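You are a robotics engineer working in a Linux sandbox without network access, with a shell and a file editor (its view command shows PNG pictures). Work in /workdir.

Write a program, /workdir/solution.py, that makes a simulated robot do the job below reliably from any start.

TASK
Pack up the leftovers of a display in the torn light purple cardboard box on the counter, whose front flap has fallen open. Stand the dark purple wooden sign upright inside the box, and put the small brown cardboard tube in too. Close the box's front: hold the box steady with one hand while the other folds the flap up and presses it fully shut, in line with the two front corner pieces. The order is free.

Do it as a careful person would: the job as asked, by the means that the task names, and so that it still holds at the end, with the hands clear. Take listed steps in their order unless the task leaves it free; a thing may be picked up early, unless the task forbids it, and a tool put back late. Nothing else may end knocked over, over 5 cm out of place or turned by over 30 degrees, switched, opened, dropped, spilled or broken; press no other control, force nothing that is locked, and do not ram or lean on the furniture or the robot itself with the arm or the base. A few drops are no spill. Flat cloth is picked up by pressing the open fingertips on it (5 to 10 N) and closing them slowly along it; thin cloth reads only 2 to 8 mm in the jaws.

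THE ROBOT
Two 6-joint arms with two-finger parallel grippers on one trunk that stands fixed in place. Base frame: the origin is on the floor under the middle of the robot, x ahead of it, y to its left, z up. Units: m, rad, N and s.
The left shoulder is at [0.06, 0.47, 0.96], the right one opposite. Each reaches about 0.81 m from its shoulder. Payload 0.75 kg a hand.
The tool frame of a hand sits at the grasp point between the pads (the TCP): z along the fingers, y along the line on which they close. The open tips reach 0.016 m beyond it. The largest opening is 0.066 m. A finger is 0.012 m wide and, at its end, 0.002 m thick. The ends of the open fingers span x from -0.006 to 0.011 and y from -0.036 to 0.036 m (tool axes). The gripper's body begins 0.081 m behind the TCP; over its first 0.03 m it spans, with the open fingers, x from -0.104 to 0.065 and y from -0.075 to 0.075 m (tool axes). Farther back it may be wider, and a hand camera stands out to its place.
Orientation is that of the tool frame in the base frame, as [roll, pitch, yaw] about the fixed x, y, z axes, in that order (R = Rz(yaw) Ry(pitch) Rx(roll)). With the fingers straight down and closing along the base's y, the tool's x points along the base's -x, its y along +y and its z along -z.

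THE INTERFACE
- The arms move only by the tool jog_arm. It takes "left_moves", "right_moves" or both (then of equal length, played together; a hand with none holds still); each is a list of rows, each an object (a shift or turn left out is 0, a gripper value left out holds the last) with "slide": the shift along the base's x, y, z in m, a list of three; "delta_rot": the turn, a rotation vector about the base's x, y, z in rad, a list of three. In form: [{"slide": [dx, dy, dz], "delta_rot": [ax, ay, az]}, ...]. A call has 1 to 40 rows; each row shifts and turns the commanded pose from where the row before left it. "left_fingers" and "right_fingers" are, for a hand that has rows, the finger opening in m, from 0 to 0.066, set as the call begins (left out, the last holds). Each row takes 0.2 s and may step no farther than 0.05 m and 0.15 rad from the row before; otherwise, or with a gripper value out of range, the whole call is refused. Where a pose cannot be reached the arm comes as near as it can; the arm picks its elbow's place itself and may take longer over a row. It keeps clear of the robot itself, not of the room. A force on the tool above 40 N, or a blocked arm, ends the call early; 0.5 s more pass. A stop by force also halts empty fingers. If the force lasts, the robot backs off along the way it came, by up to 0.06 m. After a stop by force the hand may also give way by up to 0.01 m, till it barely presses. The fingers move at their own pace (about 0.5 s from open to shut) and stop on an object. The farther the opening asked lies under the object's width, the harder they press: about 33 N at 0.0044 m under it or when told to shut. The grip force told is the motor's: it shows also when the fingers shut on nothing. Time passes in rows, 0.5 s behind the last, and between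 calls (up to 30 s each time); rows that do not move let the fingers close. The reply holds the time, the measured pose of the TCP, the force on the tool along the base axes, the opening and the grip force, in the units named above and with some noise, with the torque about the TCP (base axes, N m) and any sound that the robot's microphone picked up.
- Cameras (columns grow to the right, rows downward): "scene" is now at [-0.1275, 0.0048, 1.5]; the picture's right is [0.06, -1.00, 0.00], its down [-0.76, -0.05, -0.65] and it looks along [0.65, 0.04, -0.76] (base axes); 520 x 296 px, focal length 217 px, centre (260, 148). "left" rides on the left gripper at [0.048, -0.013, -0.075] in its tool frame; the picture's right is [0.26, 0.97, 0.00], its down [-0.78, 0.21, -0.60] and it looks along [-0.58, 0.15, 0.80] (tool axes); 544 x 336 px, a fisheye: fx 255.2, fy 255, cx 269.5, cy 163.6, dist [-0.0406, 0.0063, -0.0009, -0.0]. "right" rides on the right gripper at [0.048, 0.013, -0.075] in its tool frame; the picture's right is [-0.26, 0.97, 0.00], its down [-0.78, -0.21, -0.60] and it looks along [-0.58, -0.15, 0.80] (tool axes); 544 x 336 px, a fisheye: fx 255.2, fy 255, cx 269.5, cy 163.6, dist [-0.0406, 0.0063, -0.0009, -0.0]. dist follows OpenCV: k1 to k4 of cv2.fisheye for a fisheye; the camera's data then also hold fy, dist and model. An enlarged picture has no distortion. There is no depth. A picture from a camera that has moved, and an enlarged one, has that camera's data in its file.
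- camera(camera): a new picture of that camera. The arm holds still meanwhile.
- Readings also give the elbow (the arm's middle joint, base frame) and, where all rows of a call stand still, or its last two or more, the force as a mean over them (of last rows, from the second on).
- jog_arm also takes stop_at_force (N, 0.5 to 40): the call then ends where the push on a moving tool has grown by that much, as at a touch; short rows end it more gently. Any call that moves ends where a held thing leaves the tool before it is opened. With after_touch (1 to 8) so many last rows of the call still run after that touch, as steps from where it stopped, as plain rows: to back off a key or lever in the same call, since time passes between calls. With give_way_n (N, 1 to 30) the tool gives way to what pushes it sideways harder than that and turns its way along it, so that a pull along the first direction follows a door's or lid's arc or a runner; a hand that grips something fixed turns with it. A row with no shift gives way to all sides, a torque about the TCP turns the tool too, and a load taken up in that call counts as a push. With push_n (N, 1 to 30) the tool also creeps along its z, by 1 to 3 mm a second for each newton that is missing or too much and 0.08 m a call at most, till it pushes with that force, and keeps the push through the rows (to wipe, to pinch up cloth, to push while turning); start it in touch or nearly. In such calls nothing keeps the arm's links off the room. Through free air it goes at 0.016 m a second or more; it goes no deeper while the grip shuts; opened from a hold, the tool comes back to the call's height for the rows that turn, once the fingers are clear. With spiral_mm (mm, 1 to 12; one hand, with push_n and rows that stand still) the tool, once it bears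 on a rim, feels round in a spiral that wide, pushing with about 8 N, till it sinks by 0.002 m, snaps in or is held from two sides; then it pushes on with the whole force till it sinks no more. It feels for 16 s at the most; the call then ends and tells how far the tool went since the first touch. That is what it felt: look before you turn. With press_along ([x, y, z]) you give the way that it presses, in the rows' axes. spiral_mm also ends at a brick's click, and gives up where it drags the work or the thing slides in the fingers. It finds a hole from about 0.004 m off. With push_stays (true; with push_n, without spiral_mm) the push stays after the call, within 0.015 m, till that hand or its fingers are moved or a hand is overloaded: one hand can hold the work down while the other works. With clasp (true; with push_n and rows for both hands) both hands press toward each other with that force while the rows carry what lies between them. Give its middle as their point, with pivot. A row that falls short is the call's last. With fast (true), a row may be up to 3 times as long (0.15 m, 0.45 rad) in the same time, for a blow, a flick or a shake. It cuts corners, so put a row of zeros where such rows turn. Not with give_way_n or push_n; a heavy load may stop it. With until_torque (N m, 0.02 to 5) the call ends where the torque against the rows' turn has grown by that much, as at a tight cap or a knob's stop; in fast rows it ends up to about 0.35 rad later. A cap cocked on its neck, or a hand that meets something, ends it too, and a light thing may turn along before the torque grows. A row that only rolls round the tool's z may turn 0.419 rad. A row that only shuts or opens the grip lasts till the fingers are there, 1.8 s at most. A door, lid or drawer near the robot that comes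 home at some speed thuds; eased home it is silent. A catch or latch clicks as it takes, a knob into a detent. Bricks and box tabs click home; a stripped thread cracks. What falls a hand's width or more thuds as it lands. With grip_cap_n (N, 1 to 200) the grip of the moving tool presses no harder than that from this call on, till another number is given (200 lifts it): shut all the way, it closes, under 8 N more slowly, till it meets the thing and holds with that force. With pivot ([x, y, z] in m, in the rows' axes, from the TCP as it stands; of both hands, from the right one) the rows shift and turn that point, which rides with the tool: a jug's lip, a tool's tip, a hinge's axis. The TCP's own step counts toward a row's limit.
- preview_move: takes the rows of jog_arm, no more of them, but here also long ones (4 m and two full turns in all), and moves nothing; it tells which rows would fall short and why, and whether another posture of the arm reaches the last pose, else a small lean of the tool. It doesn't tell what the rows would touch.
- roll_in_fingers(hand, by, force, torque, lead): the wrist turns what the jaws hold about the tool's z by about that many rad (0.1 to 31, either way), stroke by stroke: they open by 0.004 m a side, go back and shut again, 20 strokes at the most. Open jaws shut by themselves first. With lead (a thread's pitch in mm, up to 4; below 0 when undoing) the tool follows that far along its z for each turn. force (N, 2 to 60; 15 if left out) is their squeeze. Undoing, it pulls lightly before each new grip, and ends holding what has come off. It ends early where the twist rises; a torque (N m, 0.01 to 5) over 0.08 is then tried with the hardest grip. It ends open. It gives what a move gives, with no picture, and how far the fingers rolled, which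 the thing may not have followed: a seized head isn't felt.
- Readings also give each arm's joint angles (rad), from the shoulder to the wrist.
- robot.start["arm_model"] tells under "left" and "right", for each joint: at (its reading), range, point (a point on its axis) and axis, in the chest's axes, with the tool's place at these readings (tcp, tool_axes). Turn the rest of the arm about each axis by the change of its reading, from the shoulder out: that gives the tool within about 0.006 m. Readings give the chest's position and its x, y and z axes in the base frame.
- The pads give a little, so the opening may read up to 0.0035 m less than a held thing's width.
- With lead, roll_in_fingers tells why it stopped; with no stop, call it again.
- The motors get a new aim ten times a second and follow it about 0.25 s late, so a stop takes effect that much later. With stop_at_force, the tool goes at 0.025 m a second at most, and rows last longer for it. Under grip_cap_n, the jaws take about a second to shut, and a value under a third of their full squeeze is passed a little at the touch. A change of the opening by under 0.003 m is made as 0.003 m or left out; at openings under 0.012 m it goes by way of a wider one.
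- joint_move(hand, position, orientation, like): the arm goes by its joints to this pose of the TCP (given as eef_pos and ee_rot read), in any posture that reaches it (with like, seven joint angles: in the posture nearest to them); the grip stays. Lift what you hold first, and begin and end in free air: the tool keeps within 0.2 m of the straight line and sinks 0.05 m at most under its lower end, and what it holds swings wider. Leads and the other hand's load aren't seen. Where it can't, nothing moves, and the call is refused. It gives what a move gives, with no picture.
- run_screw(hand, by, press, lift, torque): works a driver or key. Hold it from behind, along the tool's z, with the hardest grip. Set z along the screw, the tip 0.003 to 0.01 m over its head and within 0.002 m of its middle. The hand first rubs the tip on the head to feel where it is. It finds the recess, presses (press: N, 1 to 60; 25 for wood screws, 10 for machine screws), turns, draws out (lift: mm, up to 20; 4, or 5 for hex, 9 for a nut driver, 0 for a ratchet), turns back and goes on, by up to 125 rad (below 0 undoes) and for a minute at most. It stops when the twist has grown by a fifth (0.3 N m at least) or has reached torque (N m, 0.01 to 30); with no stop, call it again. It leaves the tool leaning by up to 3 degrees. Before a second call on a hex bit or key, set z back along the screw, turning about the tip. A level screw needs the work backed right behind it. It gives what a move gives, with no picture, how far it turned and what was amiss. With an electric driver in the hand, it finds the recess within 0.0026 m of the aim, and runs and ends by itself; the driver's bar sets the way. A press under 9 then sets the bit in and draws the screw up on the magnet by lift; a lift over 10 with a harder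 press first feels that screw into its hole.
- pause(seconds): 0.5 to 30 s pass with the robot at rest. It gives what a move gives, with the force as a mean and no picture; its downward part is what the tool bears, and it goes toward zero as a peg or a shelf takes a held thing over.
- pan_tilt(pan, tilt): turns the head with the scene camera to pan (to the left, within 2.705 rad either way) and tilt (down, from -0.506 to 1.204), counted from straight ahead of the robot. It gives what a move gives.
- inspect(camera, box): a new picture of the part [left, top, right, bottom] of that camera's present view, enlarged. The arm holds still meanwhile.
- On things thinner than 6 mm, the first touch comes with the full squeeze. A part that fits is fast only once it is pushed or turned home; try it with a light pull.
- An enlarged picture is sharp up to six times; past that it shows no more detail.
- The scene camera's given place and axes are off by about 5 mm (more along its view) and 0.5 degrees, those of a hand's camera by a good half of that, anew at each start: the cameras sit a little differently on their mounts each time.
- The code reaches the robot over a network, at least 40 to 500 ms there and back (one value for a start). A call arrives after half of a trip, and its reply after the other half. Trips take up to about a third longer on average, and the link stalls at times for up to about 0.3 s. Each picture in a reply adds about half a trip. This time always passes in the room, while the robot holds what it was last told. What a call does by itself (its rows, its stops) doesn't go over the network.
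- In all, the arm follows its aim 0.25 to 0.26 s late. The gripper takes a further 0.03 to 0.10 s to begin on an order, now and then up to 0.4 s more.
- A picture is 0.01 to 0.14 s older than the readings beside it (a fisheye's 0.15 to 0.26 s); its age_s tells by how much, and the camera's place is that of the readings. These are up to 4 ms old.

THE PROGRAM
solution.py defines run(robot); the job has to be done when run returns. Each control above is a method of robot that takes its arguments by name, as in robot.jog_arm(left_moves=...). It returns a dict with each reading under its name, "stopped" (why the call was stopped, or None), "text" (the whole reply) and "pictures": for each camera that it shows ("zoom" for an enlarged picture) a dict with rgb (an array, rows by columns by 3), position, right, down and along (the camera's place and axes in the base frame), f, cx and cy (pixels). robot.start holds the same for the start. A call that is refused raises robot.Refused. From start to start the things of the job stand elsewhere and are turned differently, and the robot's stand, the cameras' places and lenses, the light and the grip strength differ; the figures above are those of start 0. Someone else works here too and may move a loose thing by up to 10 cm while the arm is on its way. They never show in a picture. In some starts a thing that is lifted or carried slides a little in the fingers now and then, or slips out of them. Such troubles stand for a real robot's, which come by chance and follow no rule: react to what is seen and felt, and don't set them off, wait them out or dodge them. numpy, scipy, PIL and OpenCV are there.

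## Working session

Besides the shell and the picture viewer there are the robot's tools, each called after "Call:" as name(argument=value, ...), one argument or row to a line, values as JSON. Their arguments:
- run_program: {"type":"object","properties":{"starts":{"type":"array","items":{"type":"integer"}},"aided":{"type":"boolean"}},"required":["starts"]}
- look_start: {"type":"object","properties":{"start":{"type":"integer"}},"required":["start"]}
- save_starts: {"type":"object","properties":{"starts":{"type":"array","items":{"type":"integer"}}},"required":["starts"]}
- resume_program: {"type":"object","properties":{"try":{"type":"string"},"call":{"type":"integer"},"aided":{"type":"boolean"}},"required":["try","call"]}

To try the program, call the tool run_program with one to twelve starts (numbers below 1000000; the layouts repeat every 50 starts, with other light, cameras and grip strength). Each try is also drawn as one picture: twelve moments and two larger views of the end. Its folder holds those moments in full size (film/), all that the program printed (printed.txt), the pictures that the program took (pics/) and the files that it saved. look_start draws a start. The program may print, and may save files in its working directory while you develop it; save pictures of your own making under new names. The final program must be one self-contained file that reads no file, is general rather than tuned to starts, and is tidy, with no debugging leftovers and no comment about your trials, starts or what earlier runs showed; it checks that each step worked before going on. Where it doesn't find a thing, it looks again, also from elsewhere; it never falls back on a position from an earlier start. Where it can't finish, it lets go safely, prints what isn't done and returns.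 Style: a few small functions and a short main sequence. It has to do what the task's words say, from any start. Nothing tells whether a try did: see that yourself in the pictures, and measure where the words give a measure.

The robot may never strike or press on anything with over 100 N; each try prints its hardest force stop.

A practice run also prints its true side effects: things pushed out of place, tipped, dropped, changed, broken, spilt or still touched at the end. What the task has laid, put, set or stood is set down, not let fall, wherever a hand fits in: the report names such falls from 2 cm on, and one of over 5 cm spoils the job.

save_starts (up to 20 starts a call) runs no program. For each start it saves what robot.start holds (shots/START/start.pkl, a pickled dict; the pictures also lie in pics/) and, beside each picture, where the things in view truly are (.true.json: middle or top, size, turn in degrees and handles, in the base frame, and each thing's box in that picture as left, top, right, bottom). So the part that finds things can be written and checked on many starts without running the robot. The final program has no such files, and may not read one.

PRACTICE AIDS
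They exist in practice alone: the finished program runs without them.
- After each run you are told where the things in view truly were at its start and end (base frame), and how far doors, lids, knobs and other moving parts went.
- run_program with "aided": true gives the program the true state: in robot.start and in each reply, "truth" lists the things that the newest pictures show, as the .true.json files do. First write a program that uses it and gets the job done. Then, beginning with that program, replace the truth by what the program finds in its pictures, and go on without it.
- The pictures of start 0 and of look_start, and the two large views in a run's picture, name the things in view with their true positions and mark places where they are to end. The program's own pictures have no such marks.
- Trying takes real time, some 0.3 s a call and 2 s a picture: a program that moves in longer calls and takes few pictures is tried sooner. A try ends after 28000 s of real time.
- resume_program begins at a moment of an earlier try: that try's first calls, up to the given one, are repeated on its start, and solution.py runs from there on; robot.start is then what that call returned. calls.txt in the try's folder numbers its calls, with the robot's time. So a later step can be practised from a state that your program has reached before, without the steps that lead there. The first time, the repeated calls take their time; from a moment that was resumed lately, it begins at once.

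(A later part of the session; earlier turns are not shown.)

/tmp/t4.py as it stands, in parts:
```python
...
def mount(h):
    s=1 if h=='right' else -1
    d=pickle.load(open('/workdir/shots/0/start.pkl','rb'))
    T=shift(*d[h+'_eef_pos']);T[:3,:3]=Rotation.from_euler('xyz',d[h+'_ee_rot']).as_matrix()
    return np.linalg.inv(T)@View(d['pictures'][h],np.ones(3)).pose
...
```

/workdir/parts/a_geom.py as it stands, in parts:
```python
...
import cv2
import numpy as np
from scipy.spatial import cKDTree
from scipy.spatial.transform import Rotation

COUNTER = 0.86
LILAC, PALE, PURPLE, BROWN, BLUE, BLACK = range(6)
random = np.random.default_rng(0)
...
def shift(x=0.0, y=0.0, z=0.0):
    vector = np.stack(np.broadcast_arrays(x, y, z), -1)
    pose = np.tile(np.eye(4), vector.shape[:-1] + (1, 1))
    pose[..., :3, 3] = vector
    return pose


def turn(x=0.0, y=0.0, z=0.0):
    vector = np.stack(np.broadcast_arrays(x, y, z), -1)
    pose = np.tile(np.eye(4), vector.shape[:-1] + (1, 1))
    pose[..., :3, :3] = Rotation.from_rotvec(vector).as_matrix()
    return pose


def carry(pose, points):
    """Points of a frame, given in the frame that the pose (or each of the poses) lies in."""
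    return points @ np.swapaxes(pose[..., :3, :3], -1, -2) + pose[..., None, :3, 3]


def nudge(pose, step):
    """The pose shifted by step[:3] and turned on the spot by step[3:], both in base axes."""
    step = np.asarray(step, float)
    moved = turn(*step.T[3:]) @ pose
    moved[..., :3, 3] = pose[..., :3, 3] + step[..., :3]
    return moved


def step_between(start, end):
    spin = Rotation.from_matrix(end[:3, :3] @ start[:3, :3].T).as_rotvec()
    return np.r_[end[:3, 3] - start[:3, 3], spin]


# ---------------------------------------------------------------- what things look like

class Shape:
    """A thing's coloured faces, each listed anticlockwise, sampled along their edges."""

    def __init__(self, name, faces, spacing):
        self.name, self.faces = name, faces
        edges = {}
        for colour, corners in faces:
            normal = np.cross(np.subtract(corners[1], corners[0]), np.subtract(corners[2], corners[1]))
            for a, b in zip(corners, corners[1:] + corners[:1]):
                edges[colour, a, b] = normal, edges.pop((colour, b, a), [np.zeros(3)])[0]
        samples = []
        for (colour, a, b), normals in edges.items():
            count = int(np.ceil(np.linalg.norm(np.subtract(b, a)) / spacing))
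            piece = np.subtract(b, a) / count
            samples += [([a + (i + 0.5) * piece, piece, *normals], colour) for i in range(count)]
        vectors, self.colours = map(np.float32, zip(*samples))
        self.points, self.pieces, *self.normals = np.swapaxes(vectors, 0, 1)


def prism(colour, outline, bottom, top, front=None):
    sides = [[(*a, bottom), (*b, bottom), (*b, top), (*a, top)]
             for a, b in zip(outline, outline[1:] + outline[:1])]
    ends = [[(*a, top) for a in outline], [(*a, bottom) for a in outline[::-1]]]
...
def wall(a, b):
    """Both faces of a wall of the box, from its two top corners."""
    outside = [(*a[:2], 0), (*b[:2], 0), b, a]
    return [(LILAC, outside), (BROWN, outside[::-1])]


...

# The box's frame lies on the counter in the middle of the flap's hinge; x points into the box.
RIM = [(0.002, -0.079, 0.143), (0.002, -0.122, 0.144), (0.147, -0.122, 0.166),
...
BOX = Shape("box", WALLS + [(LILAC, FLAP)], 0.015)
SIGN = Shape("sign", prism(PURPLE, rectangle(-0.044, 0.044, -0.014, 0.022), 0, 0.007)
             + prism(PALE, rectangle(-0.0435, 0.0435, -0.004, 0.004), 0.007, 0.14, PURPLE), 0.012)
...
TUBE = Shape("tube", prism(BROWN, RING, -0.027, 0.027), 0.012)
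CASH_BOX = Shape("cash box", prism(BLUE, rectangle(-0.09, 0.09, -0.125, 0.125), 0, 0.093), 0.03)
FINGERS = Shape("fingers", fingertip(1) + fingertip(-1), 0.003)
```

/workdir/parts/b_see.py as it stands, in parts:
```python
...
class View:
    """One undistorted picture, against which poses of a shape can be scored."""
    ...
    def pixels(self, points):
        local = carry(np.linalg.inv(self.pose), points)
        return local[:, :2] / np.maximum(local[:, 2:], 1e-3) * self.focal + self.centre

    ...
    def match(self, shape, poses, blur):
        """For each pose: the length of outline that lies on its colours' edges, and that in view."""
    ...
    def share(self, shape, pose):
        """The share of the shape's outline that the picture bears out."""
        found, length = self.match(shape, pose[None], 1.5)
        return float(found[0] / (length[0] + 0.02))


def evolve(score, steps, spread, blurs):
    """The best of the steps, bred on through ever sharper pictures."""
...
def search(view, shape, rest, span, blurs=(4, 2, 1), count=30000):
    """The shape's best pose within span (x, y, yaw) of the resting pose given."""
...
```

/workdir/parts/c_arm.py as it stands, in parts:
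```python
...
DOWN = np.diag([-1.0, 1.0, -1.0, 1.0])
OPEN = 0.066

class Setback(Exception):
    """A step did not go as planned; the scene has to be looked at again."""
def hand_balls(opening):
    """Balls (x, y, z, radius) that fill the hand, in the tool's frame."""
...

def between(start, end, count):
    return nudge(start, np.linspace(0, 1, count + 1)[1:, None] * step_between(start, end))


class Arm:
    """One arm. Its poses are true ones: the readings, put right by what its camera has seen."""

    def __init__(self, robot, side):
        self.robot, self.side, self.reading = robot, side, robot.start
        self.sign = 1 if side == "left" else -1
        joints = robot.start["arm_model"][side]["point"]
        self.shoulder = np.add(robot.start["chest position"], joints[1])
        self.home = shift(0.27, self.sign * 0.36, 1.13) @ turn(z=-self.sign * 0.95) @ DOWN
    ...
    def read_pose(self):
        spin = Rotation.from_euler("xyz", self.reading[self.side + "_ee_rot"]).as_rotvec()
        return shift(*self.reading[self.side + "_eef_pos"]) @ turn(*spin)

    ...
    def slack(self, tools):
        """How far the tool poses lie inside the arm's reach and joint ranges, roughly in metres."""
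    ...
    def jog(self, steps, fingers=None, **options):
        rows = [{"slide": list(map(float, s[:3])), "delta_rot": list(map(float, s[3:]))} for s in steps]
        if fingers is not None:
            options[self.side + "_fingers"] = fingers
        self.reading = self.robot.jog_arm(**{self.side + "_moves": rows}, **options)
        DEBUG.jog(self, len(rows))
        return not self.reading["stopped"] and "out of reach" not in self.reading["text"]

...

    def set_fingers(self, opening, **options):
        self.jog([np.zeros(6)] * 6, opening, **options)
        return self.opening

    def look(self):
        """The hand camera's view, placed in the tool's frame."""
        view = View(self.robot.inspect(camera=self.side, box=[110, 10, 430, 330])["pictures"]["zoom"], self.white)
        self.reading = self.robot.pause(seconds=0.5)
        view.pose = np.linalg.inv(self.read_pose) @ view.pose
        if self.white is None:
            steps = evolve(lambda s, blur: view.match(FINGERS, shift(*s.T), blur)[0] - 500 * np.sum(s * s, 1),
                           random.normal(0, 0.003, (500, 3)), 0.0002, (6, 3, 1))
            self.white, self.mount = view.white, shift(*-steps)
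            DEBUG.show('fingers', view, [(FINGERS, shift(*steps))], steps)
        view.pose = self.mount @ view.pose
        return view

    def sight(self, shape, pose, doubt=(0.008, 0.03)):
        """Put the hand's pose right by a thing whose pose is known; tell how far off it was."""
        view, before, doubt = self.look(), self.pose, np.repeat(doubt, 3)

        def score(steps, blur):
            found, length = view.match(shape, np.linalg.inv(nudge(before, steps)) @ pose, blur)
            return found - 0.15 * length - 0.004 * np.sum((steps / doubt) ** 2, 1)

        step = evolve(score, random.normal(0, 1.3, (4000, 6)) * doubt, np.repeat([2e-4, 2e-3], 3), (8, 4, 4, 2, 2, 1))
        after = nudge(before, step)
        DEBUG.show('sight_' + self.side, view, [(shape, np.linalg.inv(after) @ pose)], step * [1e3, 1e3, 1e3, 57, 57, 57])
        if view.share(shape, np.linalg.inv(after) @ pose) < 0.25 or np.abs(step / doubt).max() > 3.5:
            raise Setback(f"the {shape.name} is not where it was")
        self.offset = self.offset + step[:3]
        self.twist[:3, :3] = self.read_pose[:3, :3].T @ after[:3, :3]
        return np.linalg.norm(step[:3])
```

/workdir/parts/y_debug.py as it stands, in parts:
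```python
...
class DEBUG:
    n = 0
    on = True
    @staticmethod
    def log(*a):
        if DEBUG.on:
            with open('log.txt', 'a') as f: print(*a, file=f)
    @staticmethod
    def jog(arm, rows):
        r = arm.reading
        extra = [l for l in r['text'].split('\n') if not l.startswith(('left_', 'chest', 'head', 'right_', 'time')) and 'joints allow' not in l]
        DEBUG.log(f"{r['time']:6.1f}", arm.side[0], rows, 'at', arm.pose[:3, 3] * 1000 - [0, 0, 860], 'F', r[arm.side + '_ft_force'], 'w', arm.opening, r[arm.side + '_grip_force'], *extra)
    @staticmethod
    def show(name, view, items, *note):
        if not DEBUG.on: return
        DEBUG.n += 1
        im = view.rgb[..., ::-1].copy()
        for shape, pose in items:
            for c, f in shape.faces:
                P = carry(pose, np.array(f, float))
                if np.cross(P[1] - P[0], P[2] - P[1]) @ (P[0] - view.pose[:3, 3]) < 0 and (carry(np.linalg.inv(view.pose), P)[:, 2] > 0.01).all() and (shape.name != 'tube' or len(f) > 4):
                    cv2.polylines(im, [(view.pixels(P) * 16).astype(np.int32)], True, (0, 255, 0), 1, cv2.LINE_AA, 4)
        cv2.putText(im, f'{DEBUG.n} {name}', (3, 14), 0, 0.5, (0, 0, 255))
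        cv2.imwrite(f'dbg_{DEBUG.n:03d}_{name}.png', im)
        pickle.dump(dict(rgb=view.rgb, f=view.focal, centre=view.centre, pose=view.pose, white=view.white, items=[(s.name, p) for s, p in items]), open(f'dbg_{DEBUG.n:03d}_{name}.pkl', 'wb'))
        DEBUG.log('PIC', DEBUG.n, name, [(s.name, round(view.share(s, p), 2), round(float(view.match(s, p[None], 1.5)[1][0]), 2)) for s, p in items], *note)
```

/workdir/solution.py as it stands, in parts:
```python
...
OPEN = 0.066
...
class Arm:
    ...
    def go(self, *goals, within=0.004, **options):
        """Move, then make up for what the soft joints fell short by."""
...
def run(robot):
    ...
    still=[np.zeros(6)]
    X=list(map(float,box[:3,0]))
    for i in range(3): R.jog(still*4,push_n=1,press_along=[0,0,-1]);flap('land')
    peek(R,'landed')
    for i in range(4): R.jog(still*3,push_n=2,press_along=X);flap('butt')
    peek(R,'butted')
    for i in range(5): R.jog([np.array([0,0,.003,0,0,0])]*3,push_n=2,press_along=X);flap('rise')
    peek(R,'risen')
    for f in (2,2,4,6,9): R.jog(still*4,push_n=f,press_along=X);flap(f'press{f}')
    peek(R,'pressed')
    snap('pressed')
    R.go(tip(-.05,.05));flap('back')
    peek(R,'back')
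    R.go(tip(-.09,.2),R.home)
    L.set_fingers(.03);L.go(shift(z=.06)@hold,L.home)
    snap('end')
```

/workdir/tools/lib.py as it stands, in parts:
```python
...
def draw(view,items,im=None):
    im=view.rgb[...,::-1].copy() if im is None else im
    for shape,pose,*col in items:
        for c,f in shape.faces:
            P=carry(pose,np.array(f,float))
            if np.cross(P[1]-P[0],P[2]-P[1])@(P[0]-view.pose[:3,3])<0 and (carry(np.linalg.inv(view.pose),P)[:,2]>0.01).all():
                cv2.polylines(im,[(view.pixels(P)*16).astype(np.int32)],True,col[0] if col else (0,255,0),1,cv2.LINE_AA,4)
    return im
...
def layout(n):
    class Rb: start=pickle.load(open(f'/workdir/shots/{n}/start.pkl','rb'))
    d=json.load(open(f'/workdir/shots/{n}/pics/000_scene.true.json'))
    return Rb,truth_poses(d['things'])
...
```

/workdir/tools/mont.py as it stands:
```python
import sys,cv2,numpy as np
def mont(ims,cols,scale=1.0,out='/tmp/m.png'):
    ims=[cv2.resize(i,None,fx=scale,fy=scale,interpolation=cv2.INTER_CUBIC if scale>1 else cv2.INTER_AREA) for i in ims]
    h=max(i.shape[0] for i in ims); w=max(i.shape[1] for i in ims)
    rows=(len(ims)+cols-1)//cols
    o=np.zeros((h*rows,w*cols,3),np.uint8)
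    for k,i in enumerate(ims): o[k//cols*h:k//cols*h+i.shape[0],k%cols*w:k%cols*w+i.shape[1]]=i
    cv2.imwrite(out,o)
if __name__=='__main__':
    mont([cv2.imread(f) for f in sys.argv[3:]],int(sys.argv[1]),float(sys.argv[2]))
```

View /tmp/m.png

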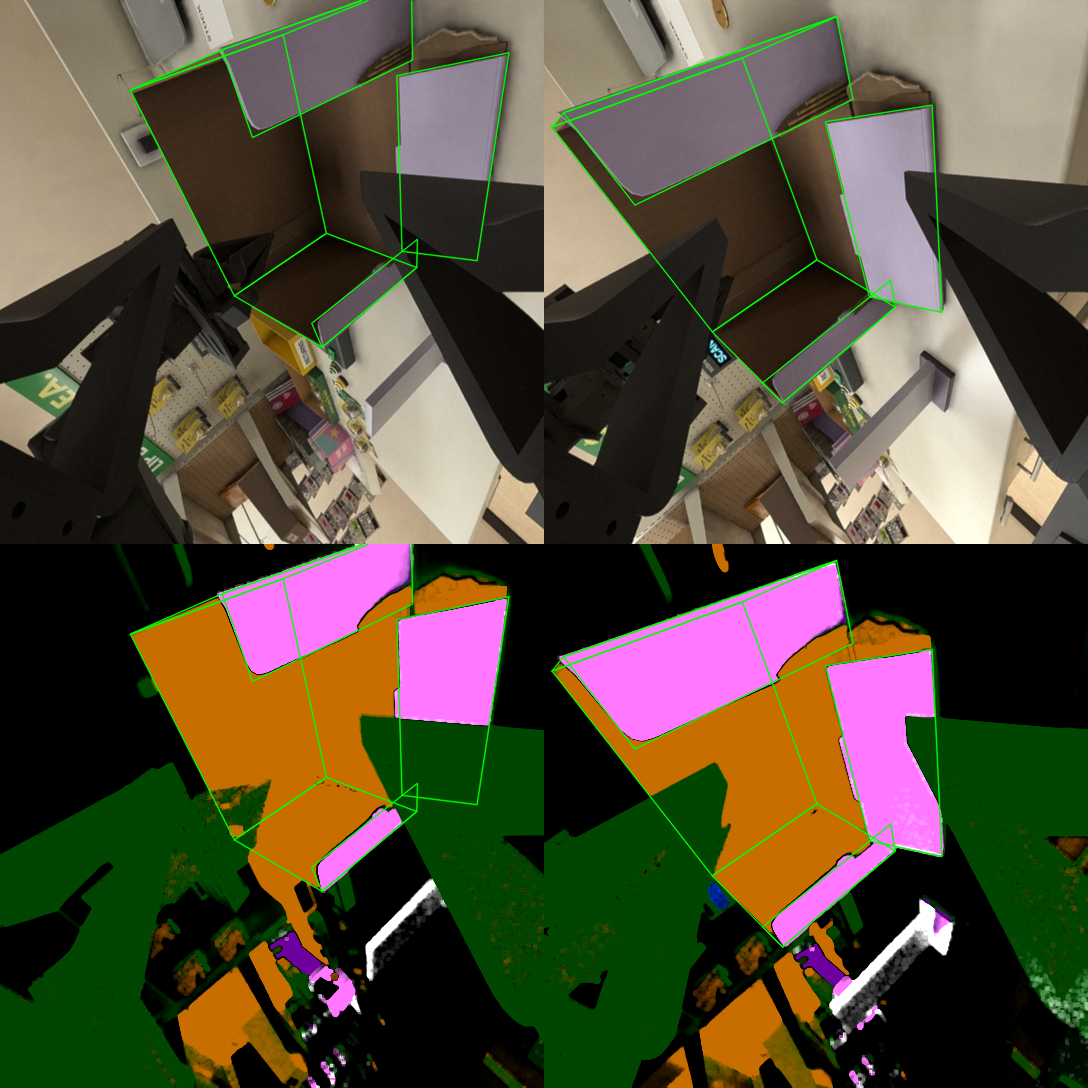

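```bash
cd /workdir && python3 - <<'EOF'
import re
s=open('parts/a_geom.py').read()
a=s.index("# The box's frame lies"); b=s.index("SIGN = Shape")
s=s[:a]+'''def flap_faces(angle):
    """The flap's outer panel and the inner one that is folded back over it."""
    outer = [(0, 0.078, -0.002), (0, -0.076, -0.002), (-0.061, -0.075, 0.002), (-0.06, 0.078, 0.002)]
    inner = [outer[3], outer[2], (-0.009, -0.077, 0.03), (-0.007, 0.073, 0.03)]
    hinge = shift(z=0.002) @ turn(y=angle)
    return [(LILAC, list(map(tuple, carry(hinge, np.array(face))))) for face in (outer, inner)]


# The box's frame lies on the counter in the middle of the flap's hinge; x points into the box.
RIM = [(0.002, -0.079, 0.143), (0.002, -0.122, 0.144), (0.147, -0.122, 0.166),
       (0.148, 0.127, 0.167), (0.0, 0.120, 0.142), (-0.001, 0.081, 0.145)]
BODY = [face for i in range(5) for face in wall(RIM[i], RIM[i + 1])] + [(BROWN, [(*a[:2], 0) for a in RIM])]
BOX = Shape("box", BODY + flap_faces(0), 0.015)
'''+s[b:]
s=s.replace('''        self.points, self.pieces, *self.normals = np.swapaxes(vectors, 0, 1)
''','''        self.points, self.pieces, *self.normals = np.swapaxes(vectors, 0, 1)

    def surface(self):
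        grids = [np.linspace(np.linspace(a, b, 40), np.linspace(d, c, 40), 40) for _, (a, b, c, d, *_) in self.faces]
        return np.unique(np.round(np.reshape(grids, (-1, 3)) / 0.002), axis=0) * 0.002
''')
s=s.replace('''def step_between(start, end):
    spin = Rotation.from_matrix(end[:3, :3] @ start[:3, :3].T).as_rotvec()
    return np.r_[end[:3, 3] - start[:3, 3], spin]
''','''def step_between(start, end):
    spin = Rotation.from_matrix(end[:3, :3] @ start[:3, :3].T).as_rotvec()
    return np.r_[end[:3, 3] - start[:3, 3], spin]


def along(poses, count=8):
    """Poses on the straight lines through those given."""
    parts = np.linspace(0, 1, count + 1)[1:, None]
    return np.concatenate([nudge(a, parts * step_between(a, b)) for a, b in zip(poses, poses[1:])])


def put(poses, x=None, y=None, z=None):
    """The poses with some of their coordinates replaced."""
    poses = poses.copy()
    for axis, value in enumerate((x, y, z)):
        if value is not None:
            poses[..., axis, 3] = value
    return poses
''')
s=s.replace("import numpy as np\n","import numpy as np\nfrom numpy.linalg import inv, norm\n").replace("np.linalg.norm(","norm(")
open('parts/a_geom.py','w').write(s)

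s=open('parts/b_see.py').read().replace("np.linalg.norm(","norm(").replace("np.linalg.inv(","inv(")
s+='''

def correction(view, shape, pose, doubt):
    """The small move that brings the shape onto its picture, given the doubt about each of its six parts."""
    def moves(steps):
        return nudge(np.eye(4), steps * doubt)

    def score(steps, blur):
        found, length = view.match(shape, moves(steps) @ pose, blur)
        return found - 0.15 * length - 0.004 * np.sum(steps * steps, 1)

    return moves(evolve(score, random.normal(0, 1.2, (6000, 6)), 0.03, (8, 4, 4, 2, 2, 1)))
'''
open('parts/b_see.py','w').write(s)

s=open('parts/c_arm.py').read().replace("np.linalg.norm(","norm(").replace("np.linalg.inv(","inv(")
a=s.index("def between("); b=s.index("class Arm")
s=s[:a]+s[b:]
a=s.index("    def set_fingers")
s=s[:a]+'''    def set_fingers(self, opening, **options):
        self.jog(np.zeros((7, 6)), opening, **options)
        return self.opening

    def press(self, way, force, limit):
        """Creep one way with a light push till something holds the hand up; false if nothing does."""
        start = last = self.pose[:3, 3]
        while (last - start) @ way < limit:
            if not self.jog(np.zeros((5, 6)), push_n=force, press_along=list(map(float, way))):
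                return False
            if (self.pose[:3, 3] - last) @ way < 0.001:
                return True
            last = self.pose[:3, 3]
        return False

    def look(self):
        """The hand camera's view, placed in the tool's frame; the first one is squared up on the fingertips."""
        view = View(self.robot.inspect(camera=self.side, box=[110, 10, 430, 330])["pictures"]["zoom"], self.white)
        self.reading = self.robot.pause(seconds=0.5)
        view.pose = inv(self.read_pose) @ view.pose
        if self.white is None:
            self.white = view.white
            self.mount = inv(correction(view, FINGERS, np.eye(4), np.repeat([0.003, 0], 3)))
            DEBUG.log('mount', self.mount[:3, 3] * 1000)
        view.pose = self.mount @ view.pose
        return view

    def sight(self, shape, pose, doubt=(0.012, 0.045)):
        """Put the hand's pose right by a thing whose pose is known."""
        view = self.look()
        seen = correction(view, shape, inv(self.pose) @ pose, np.repeat(doubt, 3)) @ inv(self.pose) @ pose
        hand = pose @ inv(seen)
        DEBUG.show('sight_' + self.side, view, [(shape, seen)], step_between(self.pose, hand) * [1e3, 1e3, 1e3, 57, 57, 57], prior=inv(self.pose) @ pose)
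        if view.share(shape, seen) < 0.25 or norm(step_between(self.pose, hand) / np.repeat(doubt, 3)) > 4:
            raise Setback(f"the {shape.name} is not where it was")
        self.offset = hand[:3, 3] - self.read_pose[:3, 3]
        self.twist[:3, :3] = self.read_pose[:3, :3].T @ hand[:3, :3]
        return view
'''
open('parts/c_arm.py','w').write(s)
s=open('parts/y_debug.py').read()
s=s.replace("def show(name, view, items, *note):","def show(name, view, items, *note, prior=None):").replace("white=view.white, items","white=view.white, prior=prior, items")
s+='''    @staticmethod
    def truth(arm, *names):
        DEBUG.log('   TRUTH', [(t['name'][-4:], t.get('now') if 'now' in t else (t.get('top') or t.get('centre'), t.get('yaw'), t.get('tilt'))) for t in arm.reading.get('truth', []) if any(n in t['name'] for n in names) and not ('box' == t['name'][-3:] and 'top' not in t)])
'''
open('parts/y_debug.py','w').write(s)
EOF
cat > parts/d_scene.py <<'EOF'


# ---------------------------------------------------------------- the scene

class Scene:
    """Where the things are, as seen from the head or, failing that, from the hands."""

    def __init__(self, robot, arms):
        self.robot, self.arms, self.poses = robot, arms, {}
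        self.wide = View(robot.camera(camera="scene")["pictures"]["scene"])
        self.overview = self.zoom(shift(0.4, -0.03, 0.9), 0.29)

    def zoom(self, pose, radius):
        middle = self.wide.pixels(pose[None, :3, 3])[0]
        half = np.array([1.75, 1]) * self.wide.focal * radius / norm(pose[:3, 3] - self.wide.pose[:3, 3])
        corners = np.clip([middle - half, middle + half], 0, self.wide.rgb.shape[1::-1])
        picture = self.robot.inspect(camera="scene", box=[int(c) for c in corners.flat])["pictures"]["zoom"]
        return View(picture, self.wide.white)

    def confirm(self, shape, pose, span=(0.015, 0.015, 0.3)):
        """Look closely for the thing about that pose; note and give its pose if it is there."""
        view = self.zoom(pose @ shift(*shape.points.mean(0)), 0.04 + span[0] + np.ptp(shape.points, axis=0).max() / 2)
        pose = search(view, shape, pose, span, count=8000)
        DEBUG.show('confirm', view, [(shape, pose)], pose[:3, 3] * 1000, np.degrees(np.arctan2(pose[1, 0], pose[0, 0])))
        if view.share(shape, pose) < 0.3:
            return None
        self.poses[shape] = pose
        return pose

    def find(self, shape, rest, span):
        """The thing's pose within span (x, y, yaw) of a resting pose, or None."""
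        return self.confirm(shape, search(self.overview, shape, rest, span))

    def obstacles(self, without=None):
        points = np.vstack([carry(pose, shape.surface()) for shape, pose in self.poses.items() if shape is not without])
        return cKDTree(points[points[:, 2] > COUNTER + 0.003])
EOF
cat > parts/e_plan.py <<'EOF'


# ---------------------------------------------------------------- planning

TRIES = 12000
FLOOR, LIFT, PORCH, FLAP_REACH = 0.004, 0.062, -0.07, 0.033


def any_of(low, high):
    return random.uniform(low, high, TRIES)


def gap(obstacles, points, radius=0.0):
    return (obstacles.query(points, distance_upper_bound=0.08)[0] - radius).min(-1)


def hand_gap(obstacles, tools, opening):
    balls = hand_balls(opening)
    return gap(obstacles, carry(tools, balls[:, :3]), balls[:, 3])


def risk(margin, scale=0.005):
    return np.exp(np.minimum(-margin / scale, 20))


def above(tools):
    """The tool poses raised clear of everything on the counter."""
    return put(tools, z=np.maximum(tools[..., 2, 3], COUNTER + 0.19))


def way_in(box, start, spot):
    """A thing's way to its spot in the box: up, round the corner piece, in over the flap, down."""
    lifted = put(inv(box) @ start, z=spot[2, 3] + LIFT)
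    over = shift(z=LIFT) @ spot
    stops = [lifted, put(lifted, x=min(lifted[0, 3], PORCH)), put(over, x=PORCH, y=0), over, spot]
    return np.array([start] + [box @ stop for stop in stops])


def plan_carry(scene, arm, shape, start, grips, spots, dislike):
    """Of the pairs of a grip and a spot in the box, the one with the most room: (risk, grip, way)."""
    box, obstacles = scene.poses[BOX], scene.obstacles(without=shape)
    ends = np.array([start @ grips, box @ spots @ grips])
    risks = dislike + risk(carry(spots, shape.points)[..., 0].min(1) - FLAP_REACH)
    first = risks + risk(arm.slack(above(ends)), 0.012).sum(0)
    kept = np.argsort(first)[:2500]
    first[kept] += risk(hand_gap(obstacles, ends[:, kept], AJAR)).sum(0)
    first[kept] += risk(gap(obstacles, carry(box @ spots[kept], shape.points)))
    plans = []
    for i in kept[np.argsort(first[kept])[:120]]:
        way = way_in(box, start, spots[i])
        tools = way @ grips[i]
        path = along([arm.pose, above(tools[0]), *tools, above(tools[-1]), arm.home]).reshape(3, -1, 4, 4)
        margins = [hand_gap(obstacles, path, AJAR).min(1), gap(obstacles, carry(along(way[1:]), shape.points)).min()]
        total = risks[i] + risk(np.hstack(margins)).sum() + risk(arm.slack(path).min(1), 0.012).sum()
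        plans.append((total, grips[i], way, np.hstack(margins + [arm.slack(path).min(1)]) * 1000))
    return min(plans, key=lambda plan: plan[0])


def tube_choices():
    """Grips on the standing tube and spots for it at the back of the box, the farther right the better."""
    tilt, side = any_of(0.1, 0.8), any_of(-0.06, -0.01)
    spin = any_of(-np.pi, np.pi)
    grips = shift(z=0.010) @ turn(z=spin) @ turn(y=-tilt) @ DOWN @ shift(x=-0.003)
    spots = shift(any_of(0.11, 0.12), side, FLOOR + 0.027) @ turn(z=any_of(-0.7, 0.7) - spin)
    return grips, spots, 0.3 * tilt ** 2 + 8 * (side + 0.06)


def sign_choices():
    """Grips on the top of the sign's board, tilted in its plane, and spots for it in the box."""
    tilt = any_of(-1, 1)
    grips = shift(0.02 * tilt, 0, 0.125) @ turn(y=tilt) @ turn(z=np.pi * (any_of(-1, 1) > 0)) @ DOWN
    spin = np.pi / 2 * np.sign(any_of(-1, 1)) + np.pi / 2 * any_of(-1, 1) ** 3
    spots = shift(any_of(0.06, 0.1), any_of(-0.04, 0.07), FLOOR) @ turn(z=spin)
    return grips, spots, 0.1 * tilt ** 2
EOF
sed -i 's/^OPEN = 0.066/OPEN, AJAR = 0.066, 0.05/' parts/c_arm.py
cat > tools/plans.py <<'EOF'
exec(open('/workdir/tools/lib.py').read())
from multiprocessing import Pool
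np.set_printoptions(precision=0,suppress=True,linewidth=200)
def one(n):
    Rb,T=layout(n)
    arms=[Arm(Rb,s) for s in('left','right')]
    for a in arms: a.reading={a.side+'_eef_pos':a.home[:3,3],a.side+'_ee_rot':Rotation.from_matrix(a.home[:3,:3]).as_euler('xyz')}
    sc=Scene.__new__(Scene); sc.poses={BOX:T['box'],SIGN:T['sign'],TUBE:T['tube']}
    if 'cash' in T: sc.poses[CASH_BOX]=T['cash']
    out=f'{n:2d}';t=time.time()
    for sh,ch in((TUBE,tube_choices),(SIGN,sign_choices)):
        ps=[plan_carry(sc,a,sh,sc.poses[sh],*ch()) for a in arms]
        k=int(ps[1][0]<ps[0][0]);p=ps[k];sc.poses[sh]=p[2][-1];sp=inv(T['box'])@p[2][-1]
        out+=f" | {'LR'[k]} {p[0]:5.2f} t{np.degrees(np.arccos(-p[1][2,2])):3.0f} {(sp[:2,3]*1000).astype(int)} {np.minimum(p[3],99).astype(int)}"
    return out+f' {time.time()-t:.0f}s'
if __name__=='__main__':
    with Pool() as P:
        for o in P.map(one,[int(a) for a in sys.argv[1:]] or range(40)): print(o)
EOF
nproc; OMP_NUM_THREADS=1 python3 tools/plans.py
```

```text
2multiprocessing.pool.RemoteTraceback: 
"""
Traceback (most recent call last):
  File "/workdir/tools/plans.py", line 12, in one
    ps=[plan_carry(sc,a,sh,sc.poses[sh],*ch()) for a in arms]
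        ~~~~~~~~~~^^^^^^^^^^^^^^^^^^^^^^^^^^^^
  File "/workdir/parts/e_plan.py", line 44, in plan_carry
    first = risks + risk(arm.slack(above(ends)), 0.012).sum(0)
                         ~~~~~~~~~^^^^^^^^^^^^^
  File "/workdir/parts/c_arm.py", line 55, in slack
    wrist = np.swapaxes(turn(z=np.arctan2(y, x)) @ turn(y=dip), -1, -2) @ tools
                        ~~~~^^^^^^^^^^^^^^^^^^^^
  File "/workdir/parts/a_geom.py", line 30, in turn
    pose[..., :3, :3] = Rotation.from_rotvec(vector).as_matrix()
                        ~~~~~~~~~~~~~~~~~~~~^^^^^^^^
  File "scipy/spatial/transform/_rotation.pyx", line 1280, in scipy.spatial.transform._rotation.Rotation.from_rotvec
ValueError: Expected `rot_vec` to have shape (3,) or (N, 3), got (2, 12000, 3)
"""

The above exception was the direct cause of the following exception:

Traceback (most recent call last):
  File "/workdir/tools/plans.py", line 18, in <module>
    for o in P.map(one,[int(a) for a in sys.argv[1:]] or range(40)): print(o)
             ~~~~~^^^^^^^^^^^^^^^^^^^^^^^^^^^^^^^^^^^^^^^^^^^^^^^^^
ValueError: Expected `rot_vec` to have shape (3,) or (N, 3), got (2, 12000, 3)
```

```bash
cd /workdir && python3 - <<'EOF'
s=open('parts/a_geom.py').read()
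s=s.replace("Rotation.from_rotvec(vector).as_matrix()","Rotation.from_rotvec(vector.reshape(-1, 3)).as_matrix().reshape(vector.shape + (3,))")
open('parts/a_geom.py','w').write(s)
EOF
OMP_NUM_THREADS=1 python3 tools/plans.py
```

```text
 0 | R  0.41 t 32 [110 -54] [99 12 10 24 76 54 39] | L  0.46 t 52 [91 55] [99 44  8 11 75 56 56] 28s
 1 | R  0.38 t 36 [112 -46] [29 12 14 22 85 91 57] | L  0.56 t 50 [86 37] [55 48 12 12 71 36 36] 30s
 2 | R  0.46 t 36 [113 -49] [99 12 13 22 47 63 30] | L  0.31 t 40 [68 17] [63 50 13 24 46 33 34] 25s
 3 | R  0.65 t 39 [110 -36] [44  9 13 24 73 58 27] | L  0.60 t 43 [67 31] [99 52  9 18 64 17 37] 29s
 4 | R  0.44 t 35 [114 -54] [19 10 10 21 86 50 59] | R  0.48 t 45 [96 22] [71 31 16 17 21 21 58] 34s
 5 | R  0.82 t 34 [110 -21] [29  9 12 24 87 53 22] | L  0.25 t 32 [79 44] [99 39 12 11 77 58 59] 26s
 6 | R  0.68 t 38 [112 -35] [99 10 15 23 93 52 21] | L  0.77 t 51 [91 29] [99 46 10 10 97 21 21] 29s
 7 | R  0.44 t 35 [111 -45] [54 14 13 24 87 50 33] | L  0.25 t 41 [65 23] [99 52 13 20 65 39 39] 30s
 8 | R  0.79 t 37 [112 -27] [24 10 15 23 86 42 19] | L  0.22 t 31 [85 42] [99 34 11 13 86 55 56] 27s
 9 | R  0.45 t 32 [110 -51] [99 12  9 25 46 58 44] | L  0.39 t 41 [71 24] [99 48 11 22 63 30 30] 28s
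10 | R  0.46 t 34 [111 -47] [46 14 12 24 86 53 28] | L  0.46 t 32 [86 33] [99 39  9 17 82 30 30] 35s
11 | R  0.76 t 37 [111 -26] [49 10 15 24 77 52 21] | L  0.26 t 32 [82 44] [99 36 10 13 70 48 49] 28s
12 | R  0.40 t 33 [111 -50] [31 14 10 23 67 76 42] | R  0.19 t 41 [82 13] [99 39 13 19 56 56 69] 27s
13 | R  0.49 t 37 [111 -56] [99 10  9 24 46 45 59] | L  1.07 t 47 [83 30] [99 47 14 18 16 32 33] 28s
14 | R  0.69 t 36 [110 -36] [20 11 13 25 87 44 22] | L  0.72 t 48 [64 15] [99 50  7 20 41 25 25] 27s
15 | R  0.51 t 37 [110 -38] [44 11 14 25 83 70 38] | L  0.24 t 29 [88 33] [60 40 13 14 88 40 40] 35s
16 | R  0.66 t 37 [111 -26] [99 10 15 24 92 61 29] | L  0.64 t 41 [63 30] [99 54 12 14 50 20 20] 25s
17 | R  0.45 t 34 [113 -58] [99 11 11 22 49 62 29] | R  0.09 t 35 [86 31] [63 40 30 19 76 67 67] 24s
18 | R  1.32 t 41 [111 -18] [14  6  8 23 60 42 13] | L  0.33 t 55 [ 70 -39] [99 39 15 10 78 52 52] 27s
19 | R  0.39 t 34 [113 -51] [55 12 10 21 77 93 66] | L  0.80 t 42 [71 38] [99 46  6 13 29 22 22] 27s
20 | R  0.81 t 35 [111 -14] [24 10 12 22 59 52 28] | L  0.25 t 39 [ 63 -23] [99 53 18 13 92 38 39] 27s
21 | R  0.67 t 37 [111 -35] [38 10 15 23 90 53 21] | L  0.63 t 43 [71 35] [99 48  6 15 60 28 28] 28s
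22 | R  0.42 t 36 [112 -49] [38 12 13 22 70 44 40] | L  0.29 t 38 [73 41] [99 44 10 11 62 67 68] 26s
23 | R  0.46 t 36 [110 -51] [46 11 10 25 76 68 36] | L  0.28 t 41 [61 27] [99 54 13 18 50 39 47] 27s
24 | R  0.46 t 35 [110 -54] [30 10 10 24 92 68 36] | L  0.29 t 42 [72 18] [99 46 10 24 54 41 44] 32s
25 | R  0.75 t 38 [110 -27] [99  8 13 25 67 58 27] | L  0.28 t 38 [91 50] [99 41 15 12 64 45 45] 28s
26 | R  1.32 t 41 [110 -26] [37  5 10 24 81 28 11] | L  0.27 t 39 [65 31] [99 53 14 13 60 41 41] 31s
27 | R  0.64 t 34 [111 -41] [52 11  9 23 85 50 26] | L  0.32 t 44 [88 51] [99 44 17 15 43 46 47] 27s
28 | R  0.48 t 33 [110 -55] [53 12  9 25 30 39 69] | L  2.44 t 55 [92 52] [99 28 -3 10 34 33 38] 25s
29 | R  0.42 t 35 [114 -50] [59 11 11 20 62 59 63] | L  1.02 t 40 [82 43] [71 37  2 12 57 24 24] 28s
30 | R  0.48 t 36 [111 -44] [99 12 14 23 59 41 33] | L  0.41 t 38 [70 42] [99 47 11  9 50 42 43] 27s
31 | R  1.29 t 40 [110 -17] [99  6  8 25 69 43 13] | L  0.53 t 46 [92 59] [99 41 13 11 23 29 47] 29s
32 | R  0.77 t 37 [111 -30] [37  9 12 23 87 40 22] | L  0.21 t 27 [88 41] [99 33 12 15 88 47 48] 26s
33 | R  0.48 t 35 [113 -48] [99 12 12 22 74 39 34] | L  0.31 t 40 [70 25] [28 48 12 20 45 34 39] 33s
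34 | R  0.50 t 35 [114 -47] [27 12 12 20 86 48 30] | L  0.31 t 41 [69 19] [99 49 12 23 45 35 38] 30s
35 | R  0.48 t 36 [111 -36] [99 12 15 24 78 45 43] | L  0.31 t 38 [66 21] [99 52 17 13 67 29 34] 31s
36 | R  0.37 t 34 [112 -54] [27 11 11 22 85 55 57] | L  0.55 t 49 [90 24] [99 47 10  8 75 35 35] 32s
37 | R  0.46 t 36 [110 -50] [99 11 11 24 43 57 45] | L  0.90 t 37 [72 39] [99 48  6 14 56 16 16] 28s
38 | R  0.77 t 36 [110 -24] [14 11 16 25 36 42 27] | L  0.59 t 49 [94 31] [11 42 15  8 79 36 36] 29s
39 | R  0.69 t 35 [111 -27] [39 11 14 24 87 47 24] | L  0.31 t 32 [61 34] [50 56 18 14 46 34 34] 25s
```

```bash
cd /workdir && python3 - <<'EOF'
s=open('parts/d_scene.py').read()
s=s.replace("cKDTree(points[points[:, 2] > COUNTER + 0.003])","cKDTree(points[points[:, 2] > COUNTER + 0.003], compact_nodes=False, balanced_tree=False)")
open('parts/d_scene.py','w').write(s)
s=open('parts/e_plan.py').read()
s=s.replace("distance_upper_bound=0.08","eps=0.1, distance_upper_bound=0.06")
s=s.replace("path = along([arm.pose, above(tools[0]), *tools, above(tools[-1]), arm.home]).reshape(3, -1, 4, 4)","path = along([arm.pose, above(tools[0]), *tools, tools[4], tools[3], above(tools[3]), arm.home], 6).reshape(3, -1, 4, 4)")
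s=s.replace("[:2500]","[:2000]").replace("[:120]","[:60]")
open('parts/e_plan.py','w').write(s)
s=open('parts/a_geom.py').read()
s=s.replace('''self.points, self.pieces, *self.normals = np.swapaxes(vectors, 0, 1)

    def surface(self):
        grids = [np.linspace(np.linspace(a, b, 40), np.linspace(d, c, 40), 40) for _, (a, b, c, d, *_) in self.faces]
        return np.unique(np.round(np.reshape(grids, (-1, 3)) / 0.002), axis=0) * 0.002
''','''self.points, self.pieces, *self.normals = np.swapaxes(vectors, 0, 1)

    def surface(self):
        grids = [np.linspace(np.linspace(a, b, 50), np.linspace(d, c, 50), 50) for _, (a, b, c, d, *_) in self.faces]
        points = np.reshape(grids, (-1, 3))
        return points[np.unique(np.round(points / 0.004), axis=0, return_index=True)[1]]
''')
open('parts/a_geom.py','w').write(s)
EOF
OMP_NUM_THREADS=1 python3 tools/plans.py 28 29 18 13
```

```text
28 | R  0.42 t 32 [110 -54] [99 11 12 24 55 33 69] | L  1.19 t 54 [81 28] [99  8 24 17 35 17 17] 4s
29 | R  0.42 t 32 [110 -54] [99  9 12 24 61 44 69] | L  0.72 t 41 [70 35] [99  7 23 17 53 25 25] 4s
18 | R  1.03 t 38 [110 -16] [30  9  9 24 23 38 38] | L  0.32 t 52 [ 61 -25] [99 18 22 15 85 53 53] 3s
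13 | R  0.66 t 32 [111 -57] [99  8 11 22 46 25 26] | L  0.99 t 44 [84 50] [99  7 25 17 31 40 40] 5s
```

```bash
cd /workdir && cat >> parts/e_plan.py <<'EOF'


def plan_fold(scene, holder, pusher):
    """(risk, the holder's pinch on a side wall, the pusher's pose with its lower fingertip at the hinge)."""
    box, obstacles, side = scene.poses[BOX], scene.obstacles(), holder.sign
    front, back = np.array(RIM[4:2:-1] if side > 0 else RIM[1:3])
    share, tilt, across, spin = any_of(0.2, 0.6), any_of(0.1, 0.8), any_of(-0.02, 0.04), any_of(-0.2, 0.6)
    rim = front + share[:, None] * (back - front)
    holds = box @ shift(*rim.T) @ shift(z=-0.018) @ turn(z=(back - front)[1] / 0.147) @ turn(y=-tilt) @ DOWN
    pushes = (shift(y=side * across) @ turn(z=side * spin) @ turn(y=-0.96) @ turn(z=side * np.pi / 2) @ DOWN
              @ shift(-0.004, -side * 0.034, -0.014))
    ends = np.array([box @ shift(-0.08) @ pushes, box @ shift(0.005, 0, 0.05) @ pushes])
    risks = risk(holder.slack(above(holds)), 0.012) + risk(pusher.slack(ends).min(0), 0.012) + spin ** 2 - 3 * across
    kept = np.argsort(risks)[:1500]
    risks[kept] += risk(hand_gap(obstacles, holds[kept], 0.04)) + risk(hand_gap(obstacles, ends[1, kept], OPEN))
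    mine, others = hand_balls(OPEN)[-26:], hand_balls(0)[-26:]
    apart = carry(ends[1, kept], mine[:, :3])[:, None] - carry(holds[kept], others[:, :3])[:, :, None]
    room = (norm(apart, axis=-1) - mine[:, 3] - others[:, 3:]).min((1, 2))
    risks[kept] += risk(room - 0.015, 0.01)
    best = kept[np.argmin(risks[kept])]
    DEBUG.log('fold plan', holder.side, round(risks[best], 2), np.array([share[best], tilt[best], across[best], spin[best], room[np.argmin(risks[kept])]]) * 100)
    return risks[best], holds[best], pushes[best]
EOF
cat > parts/f_steps.py <<'EOF'


# ---------------------------------------------------------------- the job

UP = np.array([0.0, 0.0, 1.0])


def take(arm, shape, pose, grip, width, squeeze):
    tool = pose @ grip
    arm.go(above(tool), shift(z=0.06) @ tool, fingers=OPEN, within=0.008)
    arm.sight(shape, pose)
    arm.go(shift(z=0.04) @ tool)
    arm.sight(shape, pose, (0.005, 0.02))
    arm.go(shift(z=0.035) @ tool, tool, within=0.003, pace=0.01)
    DEBUG.show('at', arm.look(), [(shape, inv(arm.pose) @ pose)])
    if abs(arm.set_fingers(0, grip_cap_n=squeeze) - width) > 0.004:
        raise Setback(f"the grip missed the {shape.name}")


def pack(scene, shape, choices, width, squeeze):
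    box, start = scene.poses[BOX], scene.poses[shape]
    plans = {arm: plan_carry(scene, arm, shape, start, *choices()) for arm in scene.arms}
    arm = min(plans, key=lambda arm: plans[arm][0])
    _, grip, way, margins = plans[arm]
    DEBUG.log('PLAN', shape.name, arm.side, _, margins, (inv(box) @ way[-1])[:3, 3] * 1000)
    take(arm, shape, start, grip, width, squeeze)
    _, lifted, aside, porch, over, spot = way @ grip
    arm.go(lifted, aside, porch, within=0.008)
    DEBUG.show('porch', arm.look(), [(BOX, inv(arm.pose) @ box), (shape, inv(grip))])
    if scene.confirm(BOX, box) is None:
        arm.go(aside, lifted, start @ grip, within=0.004)
        raise Setback("the box has been moved")
    arm.sight(BOX, box)
    arm.go(over)
    arm.sight(BOX, box, (0.005, 0.02))
    arm.go(shift(z=0.04) @ spot, shift(z=0.008) @ spot, pace=0.01)
    DEBUG.truth(arm, 'sign', 'core', 'torn')
    arm.press(-UP, 2, 0.025)
    DEBUG.truth(arm, 'sign', 'core', 'torn')
    arm.set_fingers(AJAR)
    arm.go(over, within=0.008, pace=0.01)
    DEBUG.show('left_it', arm.look(), [(shape, inv(arm.pose) @ way[-1])])
    arm.go(porch, above(porch), arm.home, within=0.02)
    scene.poses[shape] = way[-1]


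def shut_flap(scene):
    box = scene.poses[BOX]
    plans = {pair: plan_fold(scene, *pair) for pair in (tuple(scene.arms), tuple(scene.arms[::-1]))}
    holder, pusher = min(plans, key=lambda pair: plans[pair][0])
    _, hold, push = plans[holder, pusher]

    def tip(x, z):
        return box @ shift(x, 0, z) @ push

    def note(n):
        DEBUG.log('   ', n, 'tip', (inv(box) @ pusher.pose @ inv(push) @ shift(*carry(push, np.array([[0.004, holder.sign * .034, .014]]))[0]))[:3, 3] * 1000); DEBUG.truth(pusher, 'torn')

    holder.go(shift(*-0.08 * box[:3, 0]) @ above(hold), fingers=OPEN, within=0.01)
    holder.sight(BOX, box)
    holder.go(above(hold), fingers=0.04)
    holder.go(hold, within=0.002, pace=0.01)
    if holder.set_fingers(0, grip_cap_n=25) < 0.001:
        raise Setback("the grip missed the box")
    pusher.go(tip(-0.10, 0.15), tip(-0.10, 0.06), fingers=OPEN, within=0.01)
    pusher.sight(BOX, box)
    pusher.go(tip(-0.072, 0.01))
    pusher.press(-UP, 1.5, 0.025); note('landed')
    X = list(map(float, box[:3, 0]))
    for i in range(4): pusher.jog(np.zeros((3, 6)), push_n=2, press_along=X); note('butt')
    DEBUG.show('butted', pusher.look(), [])
    for i in range(6): pusher.jog([np.array([0, 0, .003, 0, 0, 0])] * 3, push_n=2, press_along=X); note('rise')
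    DEBUG.show('risen', pusher.look(), [])
    for f in (3, 3, 3, 3, 5, 8): pusher.jog(np.zeros((4, 6)), push_n=f, press_along=X); note(f'press{f}')
    DEBUG.show('pressed', pusher.look(), [])
    pusher.go(tip(-0.08, 0.06), within=0.01); note('back')
    DEBUG.show('back', pusher.look(), [(BOX, inv(pusher.pose) @ box)])
    pusher.go(tip(-0.10, 0.15), pusher.home, within=0.02)
    holder.set_fingers(0.04)
    holder.go(above(hold), holder.home, within=0.02)


def withdraw(arms):
    for arm in arms:
        if norm(step_between(arm.pose, arm.home)) > 0.1:
            if arm.opening < 0.04:
                arm.set_fingers(AJAR)
            arm.go(above(arm.pose), arm.home, within=0.02)


def run(robot):
    arms = [Arm(robot, "left"), Arm(robot, "right")]
    robot.pan_tilt(pan=0, tilt=0.9)
    packed = {}
    for attempt in range(6):
        try:
            withdraw(arms)
            scene = Scene(robot, arms)
            box = scene.find(BOX, shift(0.38, -0.05, COUNTER), (0.18, 0.25, 0.6))
            scene.find(CASH_BOX, shift(0.6, -0.38, COUNTER), (0.15, 0.15, 0.2))
            if attempt == 0:
                for arm in arms:
                    arm.sight(BOX, box, (0.005, 0.06))
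            scene.poses.update({shape: box @ spot for shape, spot in packed.items()})
            if SIGN not in packed:
                scene.find(SIGN, shift(0.38, 0.15, COUNTER), (0.2, 0.3, np.pi))
            if TUBE not in packed:
                scene.find(TUBE, shift(0.4, -0.3, COUNTER + 0.027), (0.2, 0.25, 0))
                pack(scene, TUBE, tube_choices, 0.024, 10)
                packed[TUBE] = inv(box) @ scene.poses[TUBE]
            elif SIGN not in packed:
                pack(scene, SIGN, sign_choices, 0.007, 200)
                packed[SIGN] = inv(box) @ scene.poses[SIGN]
            else:
                scene.confirm(SIGN, scene.poses[SIGN])
                shut_flap(scene)
                scene.confirm(BOX, box)
                return
        except Setback as setback:
            print(setback)
            DEBUG.log('SETBACK', setback)
EOF
cat > build.sh <<'EOF'
#!/bin/sh
cd /workdir && cat parts/[a-y]_*.py > solution.py && python3 -m py_compile solution.py
EOF
chmod +x build.sh; ./build.sh
```

```text
(no output)
```

Call:
run_program(
  starts=[9],
  aided=true,
)

```text
start 9: the program ran to its end; ended at 202 s after 132 calls; force stops 0; side effects: none; picture: runs/012_start9/film.png
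truly, at the start (base frame, m): desk sign middle [0.296, 0.234, 0.93], turned 83.0 degrees; torn display box top [0.419, -0.068, 0.864], turned -98.0 degrees; spent label core middle [0.293, -0.372, 0.887], turned 111.0 degrees; torn display box middle [0.417, -0.068, 0.945], turned -98.0 degrees; torn box flap middle [0.313, -0.061, 0.869], turned to 0.3 degrees (shut 88.0, open 0.0); price checker switch middle [0.506, 0.437, 0.899], turned to 12.0 degrees (shut -12.0, open 12.0); void key middle [0.506, 0.36, 0.898], slid to -0.0 (shut 0.0, open 0.003); clear key middle [0.506, 0.3, 0.898], slid to -0.0 (shut 0.0, open 0.003); mint swirl lid middle [0.55, 0.565, 0.883], turned -90.0 degrees; cash box key middle [0.522, -0.38, 0.946], turned to 0.0 degrees (shut 0.0, open 90.0); mint lip balm tester middle [0.55, 0.565, 0.866], turned -90.0 degrees; lemon swirl lid middle [0.55, 0.64, 0.883], turned -90.0 degrees; lemon lip balm tester middle [0.55, 0.64, 0.866], turned -90.0 degrees; cash box lid middle [0.587, -0.38, 0.95], turned to -0.0 degrees (shut 0.0, open 105.0)
truly, at the end (base frame, m): desk sign middle [0.429, -0.035, 0.934], turned 93.0 degrees; torn display box top [0.419, -0.067, 0.864], turned -98.0 degrees; spent label core middle [0.454, -0.126, 0.892], turned 138.0 degrees; torn display box middle [0.417, -0.066, 0.945], turned -98.0 degrees; torn box flap middle [0.313, -0.061, 0.87], turned to -0.0 degrees (shut 88.0, open 0.0); cash box key middle [0.522, -0.38, 0.946], turned to 0.0 degrees (shut 0.0, open 90.0); void key middle [0.506, 0.36, 0.898], slid to -0.0 (shut 0.0, open 0.003); clear key middle [0.506, 0.3, 0.898], slid to -0.0 (shut 0.0, open 0.003); price checker switch middle [0.506, 0.437, 0.899], turned to 12.0 degrees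 (shut -12.0, open 12.0); cash box lid middle [0.587, -0.38, 0.95], turned to -0.0 degrees (shut 0.0, open 105.0); cash box middle [0.59, -0.38, 0.897], turned -90.0 degrees; mint swirl lid middle [0.55, 0.565, 0.883], turned -90.0 degrees
truly, parts that move: torn box flap turns from 88 (shut) to 0 (open) degrees: 0.3 at the start, -0 to 0.4 on the way, -0 at the end; price checker switch turns from -12 (shut) to 12 (open) degrees: 12 at the start, 12 to 12 on the way, 12 at the end; void key slides from 0 (shut) to 3 (open) mm: -0 at the start, -0 to -0 on the way, -0 at the end; clear key slides from 0 (shut) to 3 (open) mm: -0 at the start, -0 to -0 on the way, -0 at the end; cash box key turns from 0 (shut) to 90 (open) degrees: 0 at the start, 0 to 0 on the way, 0 at the end; cash box lid turns from 0 (shut) to 105 (open) degrees: -0 at the start, -0 to -0 on the way, -0 at the end; top supply chest drawer slides from 0 (shut) to 615 (open) mm: 0 at the start, 0 to 0 on the way, 0 at the end; second supply chest drawer slides from 0 (shut) to 615 (open) mm: 0 at the start, 0 to 0 on the way, 0 at the end
```

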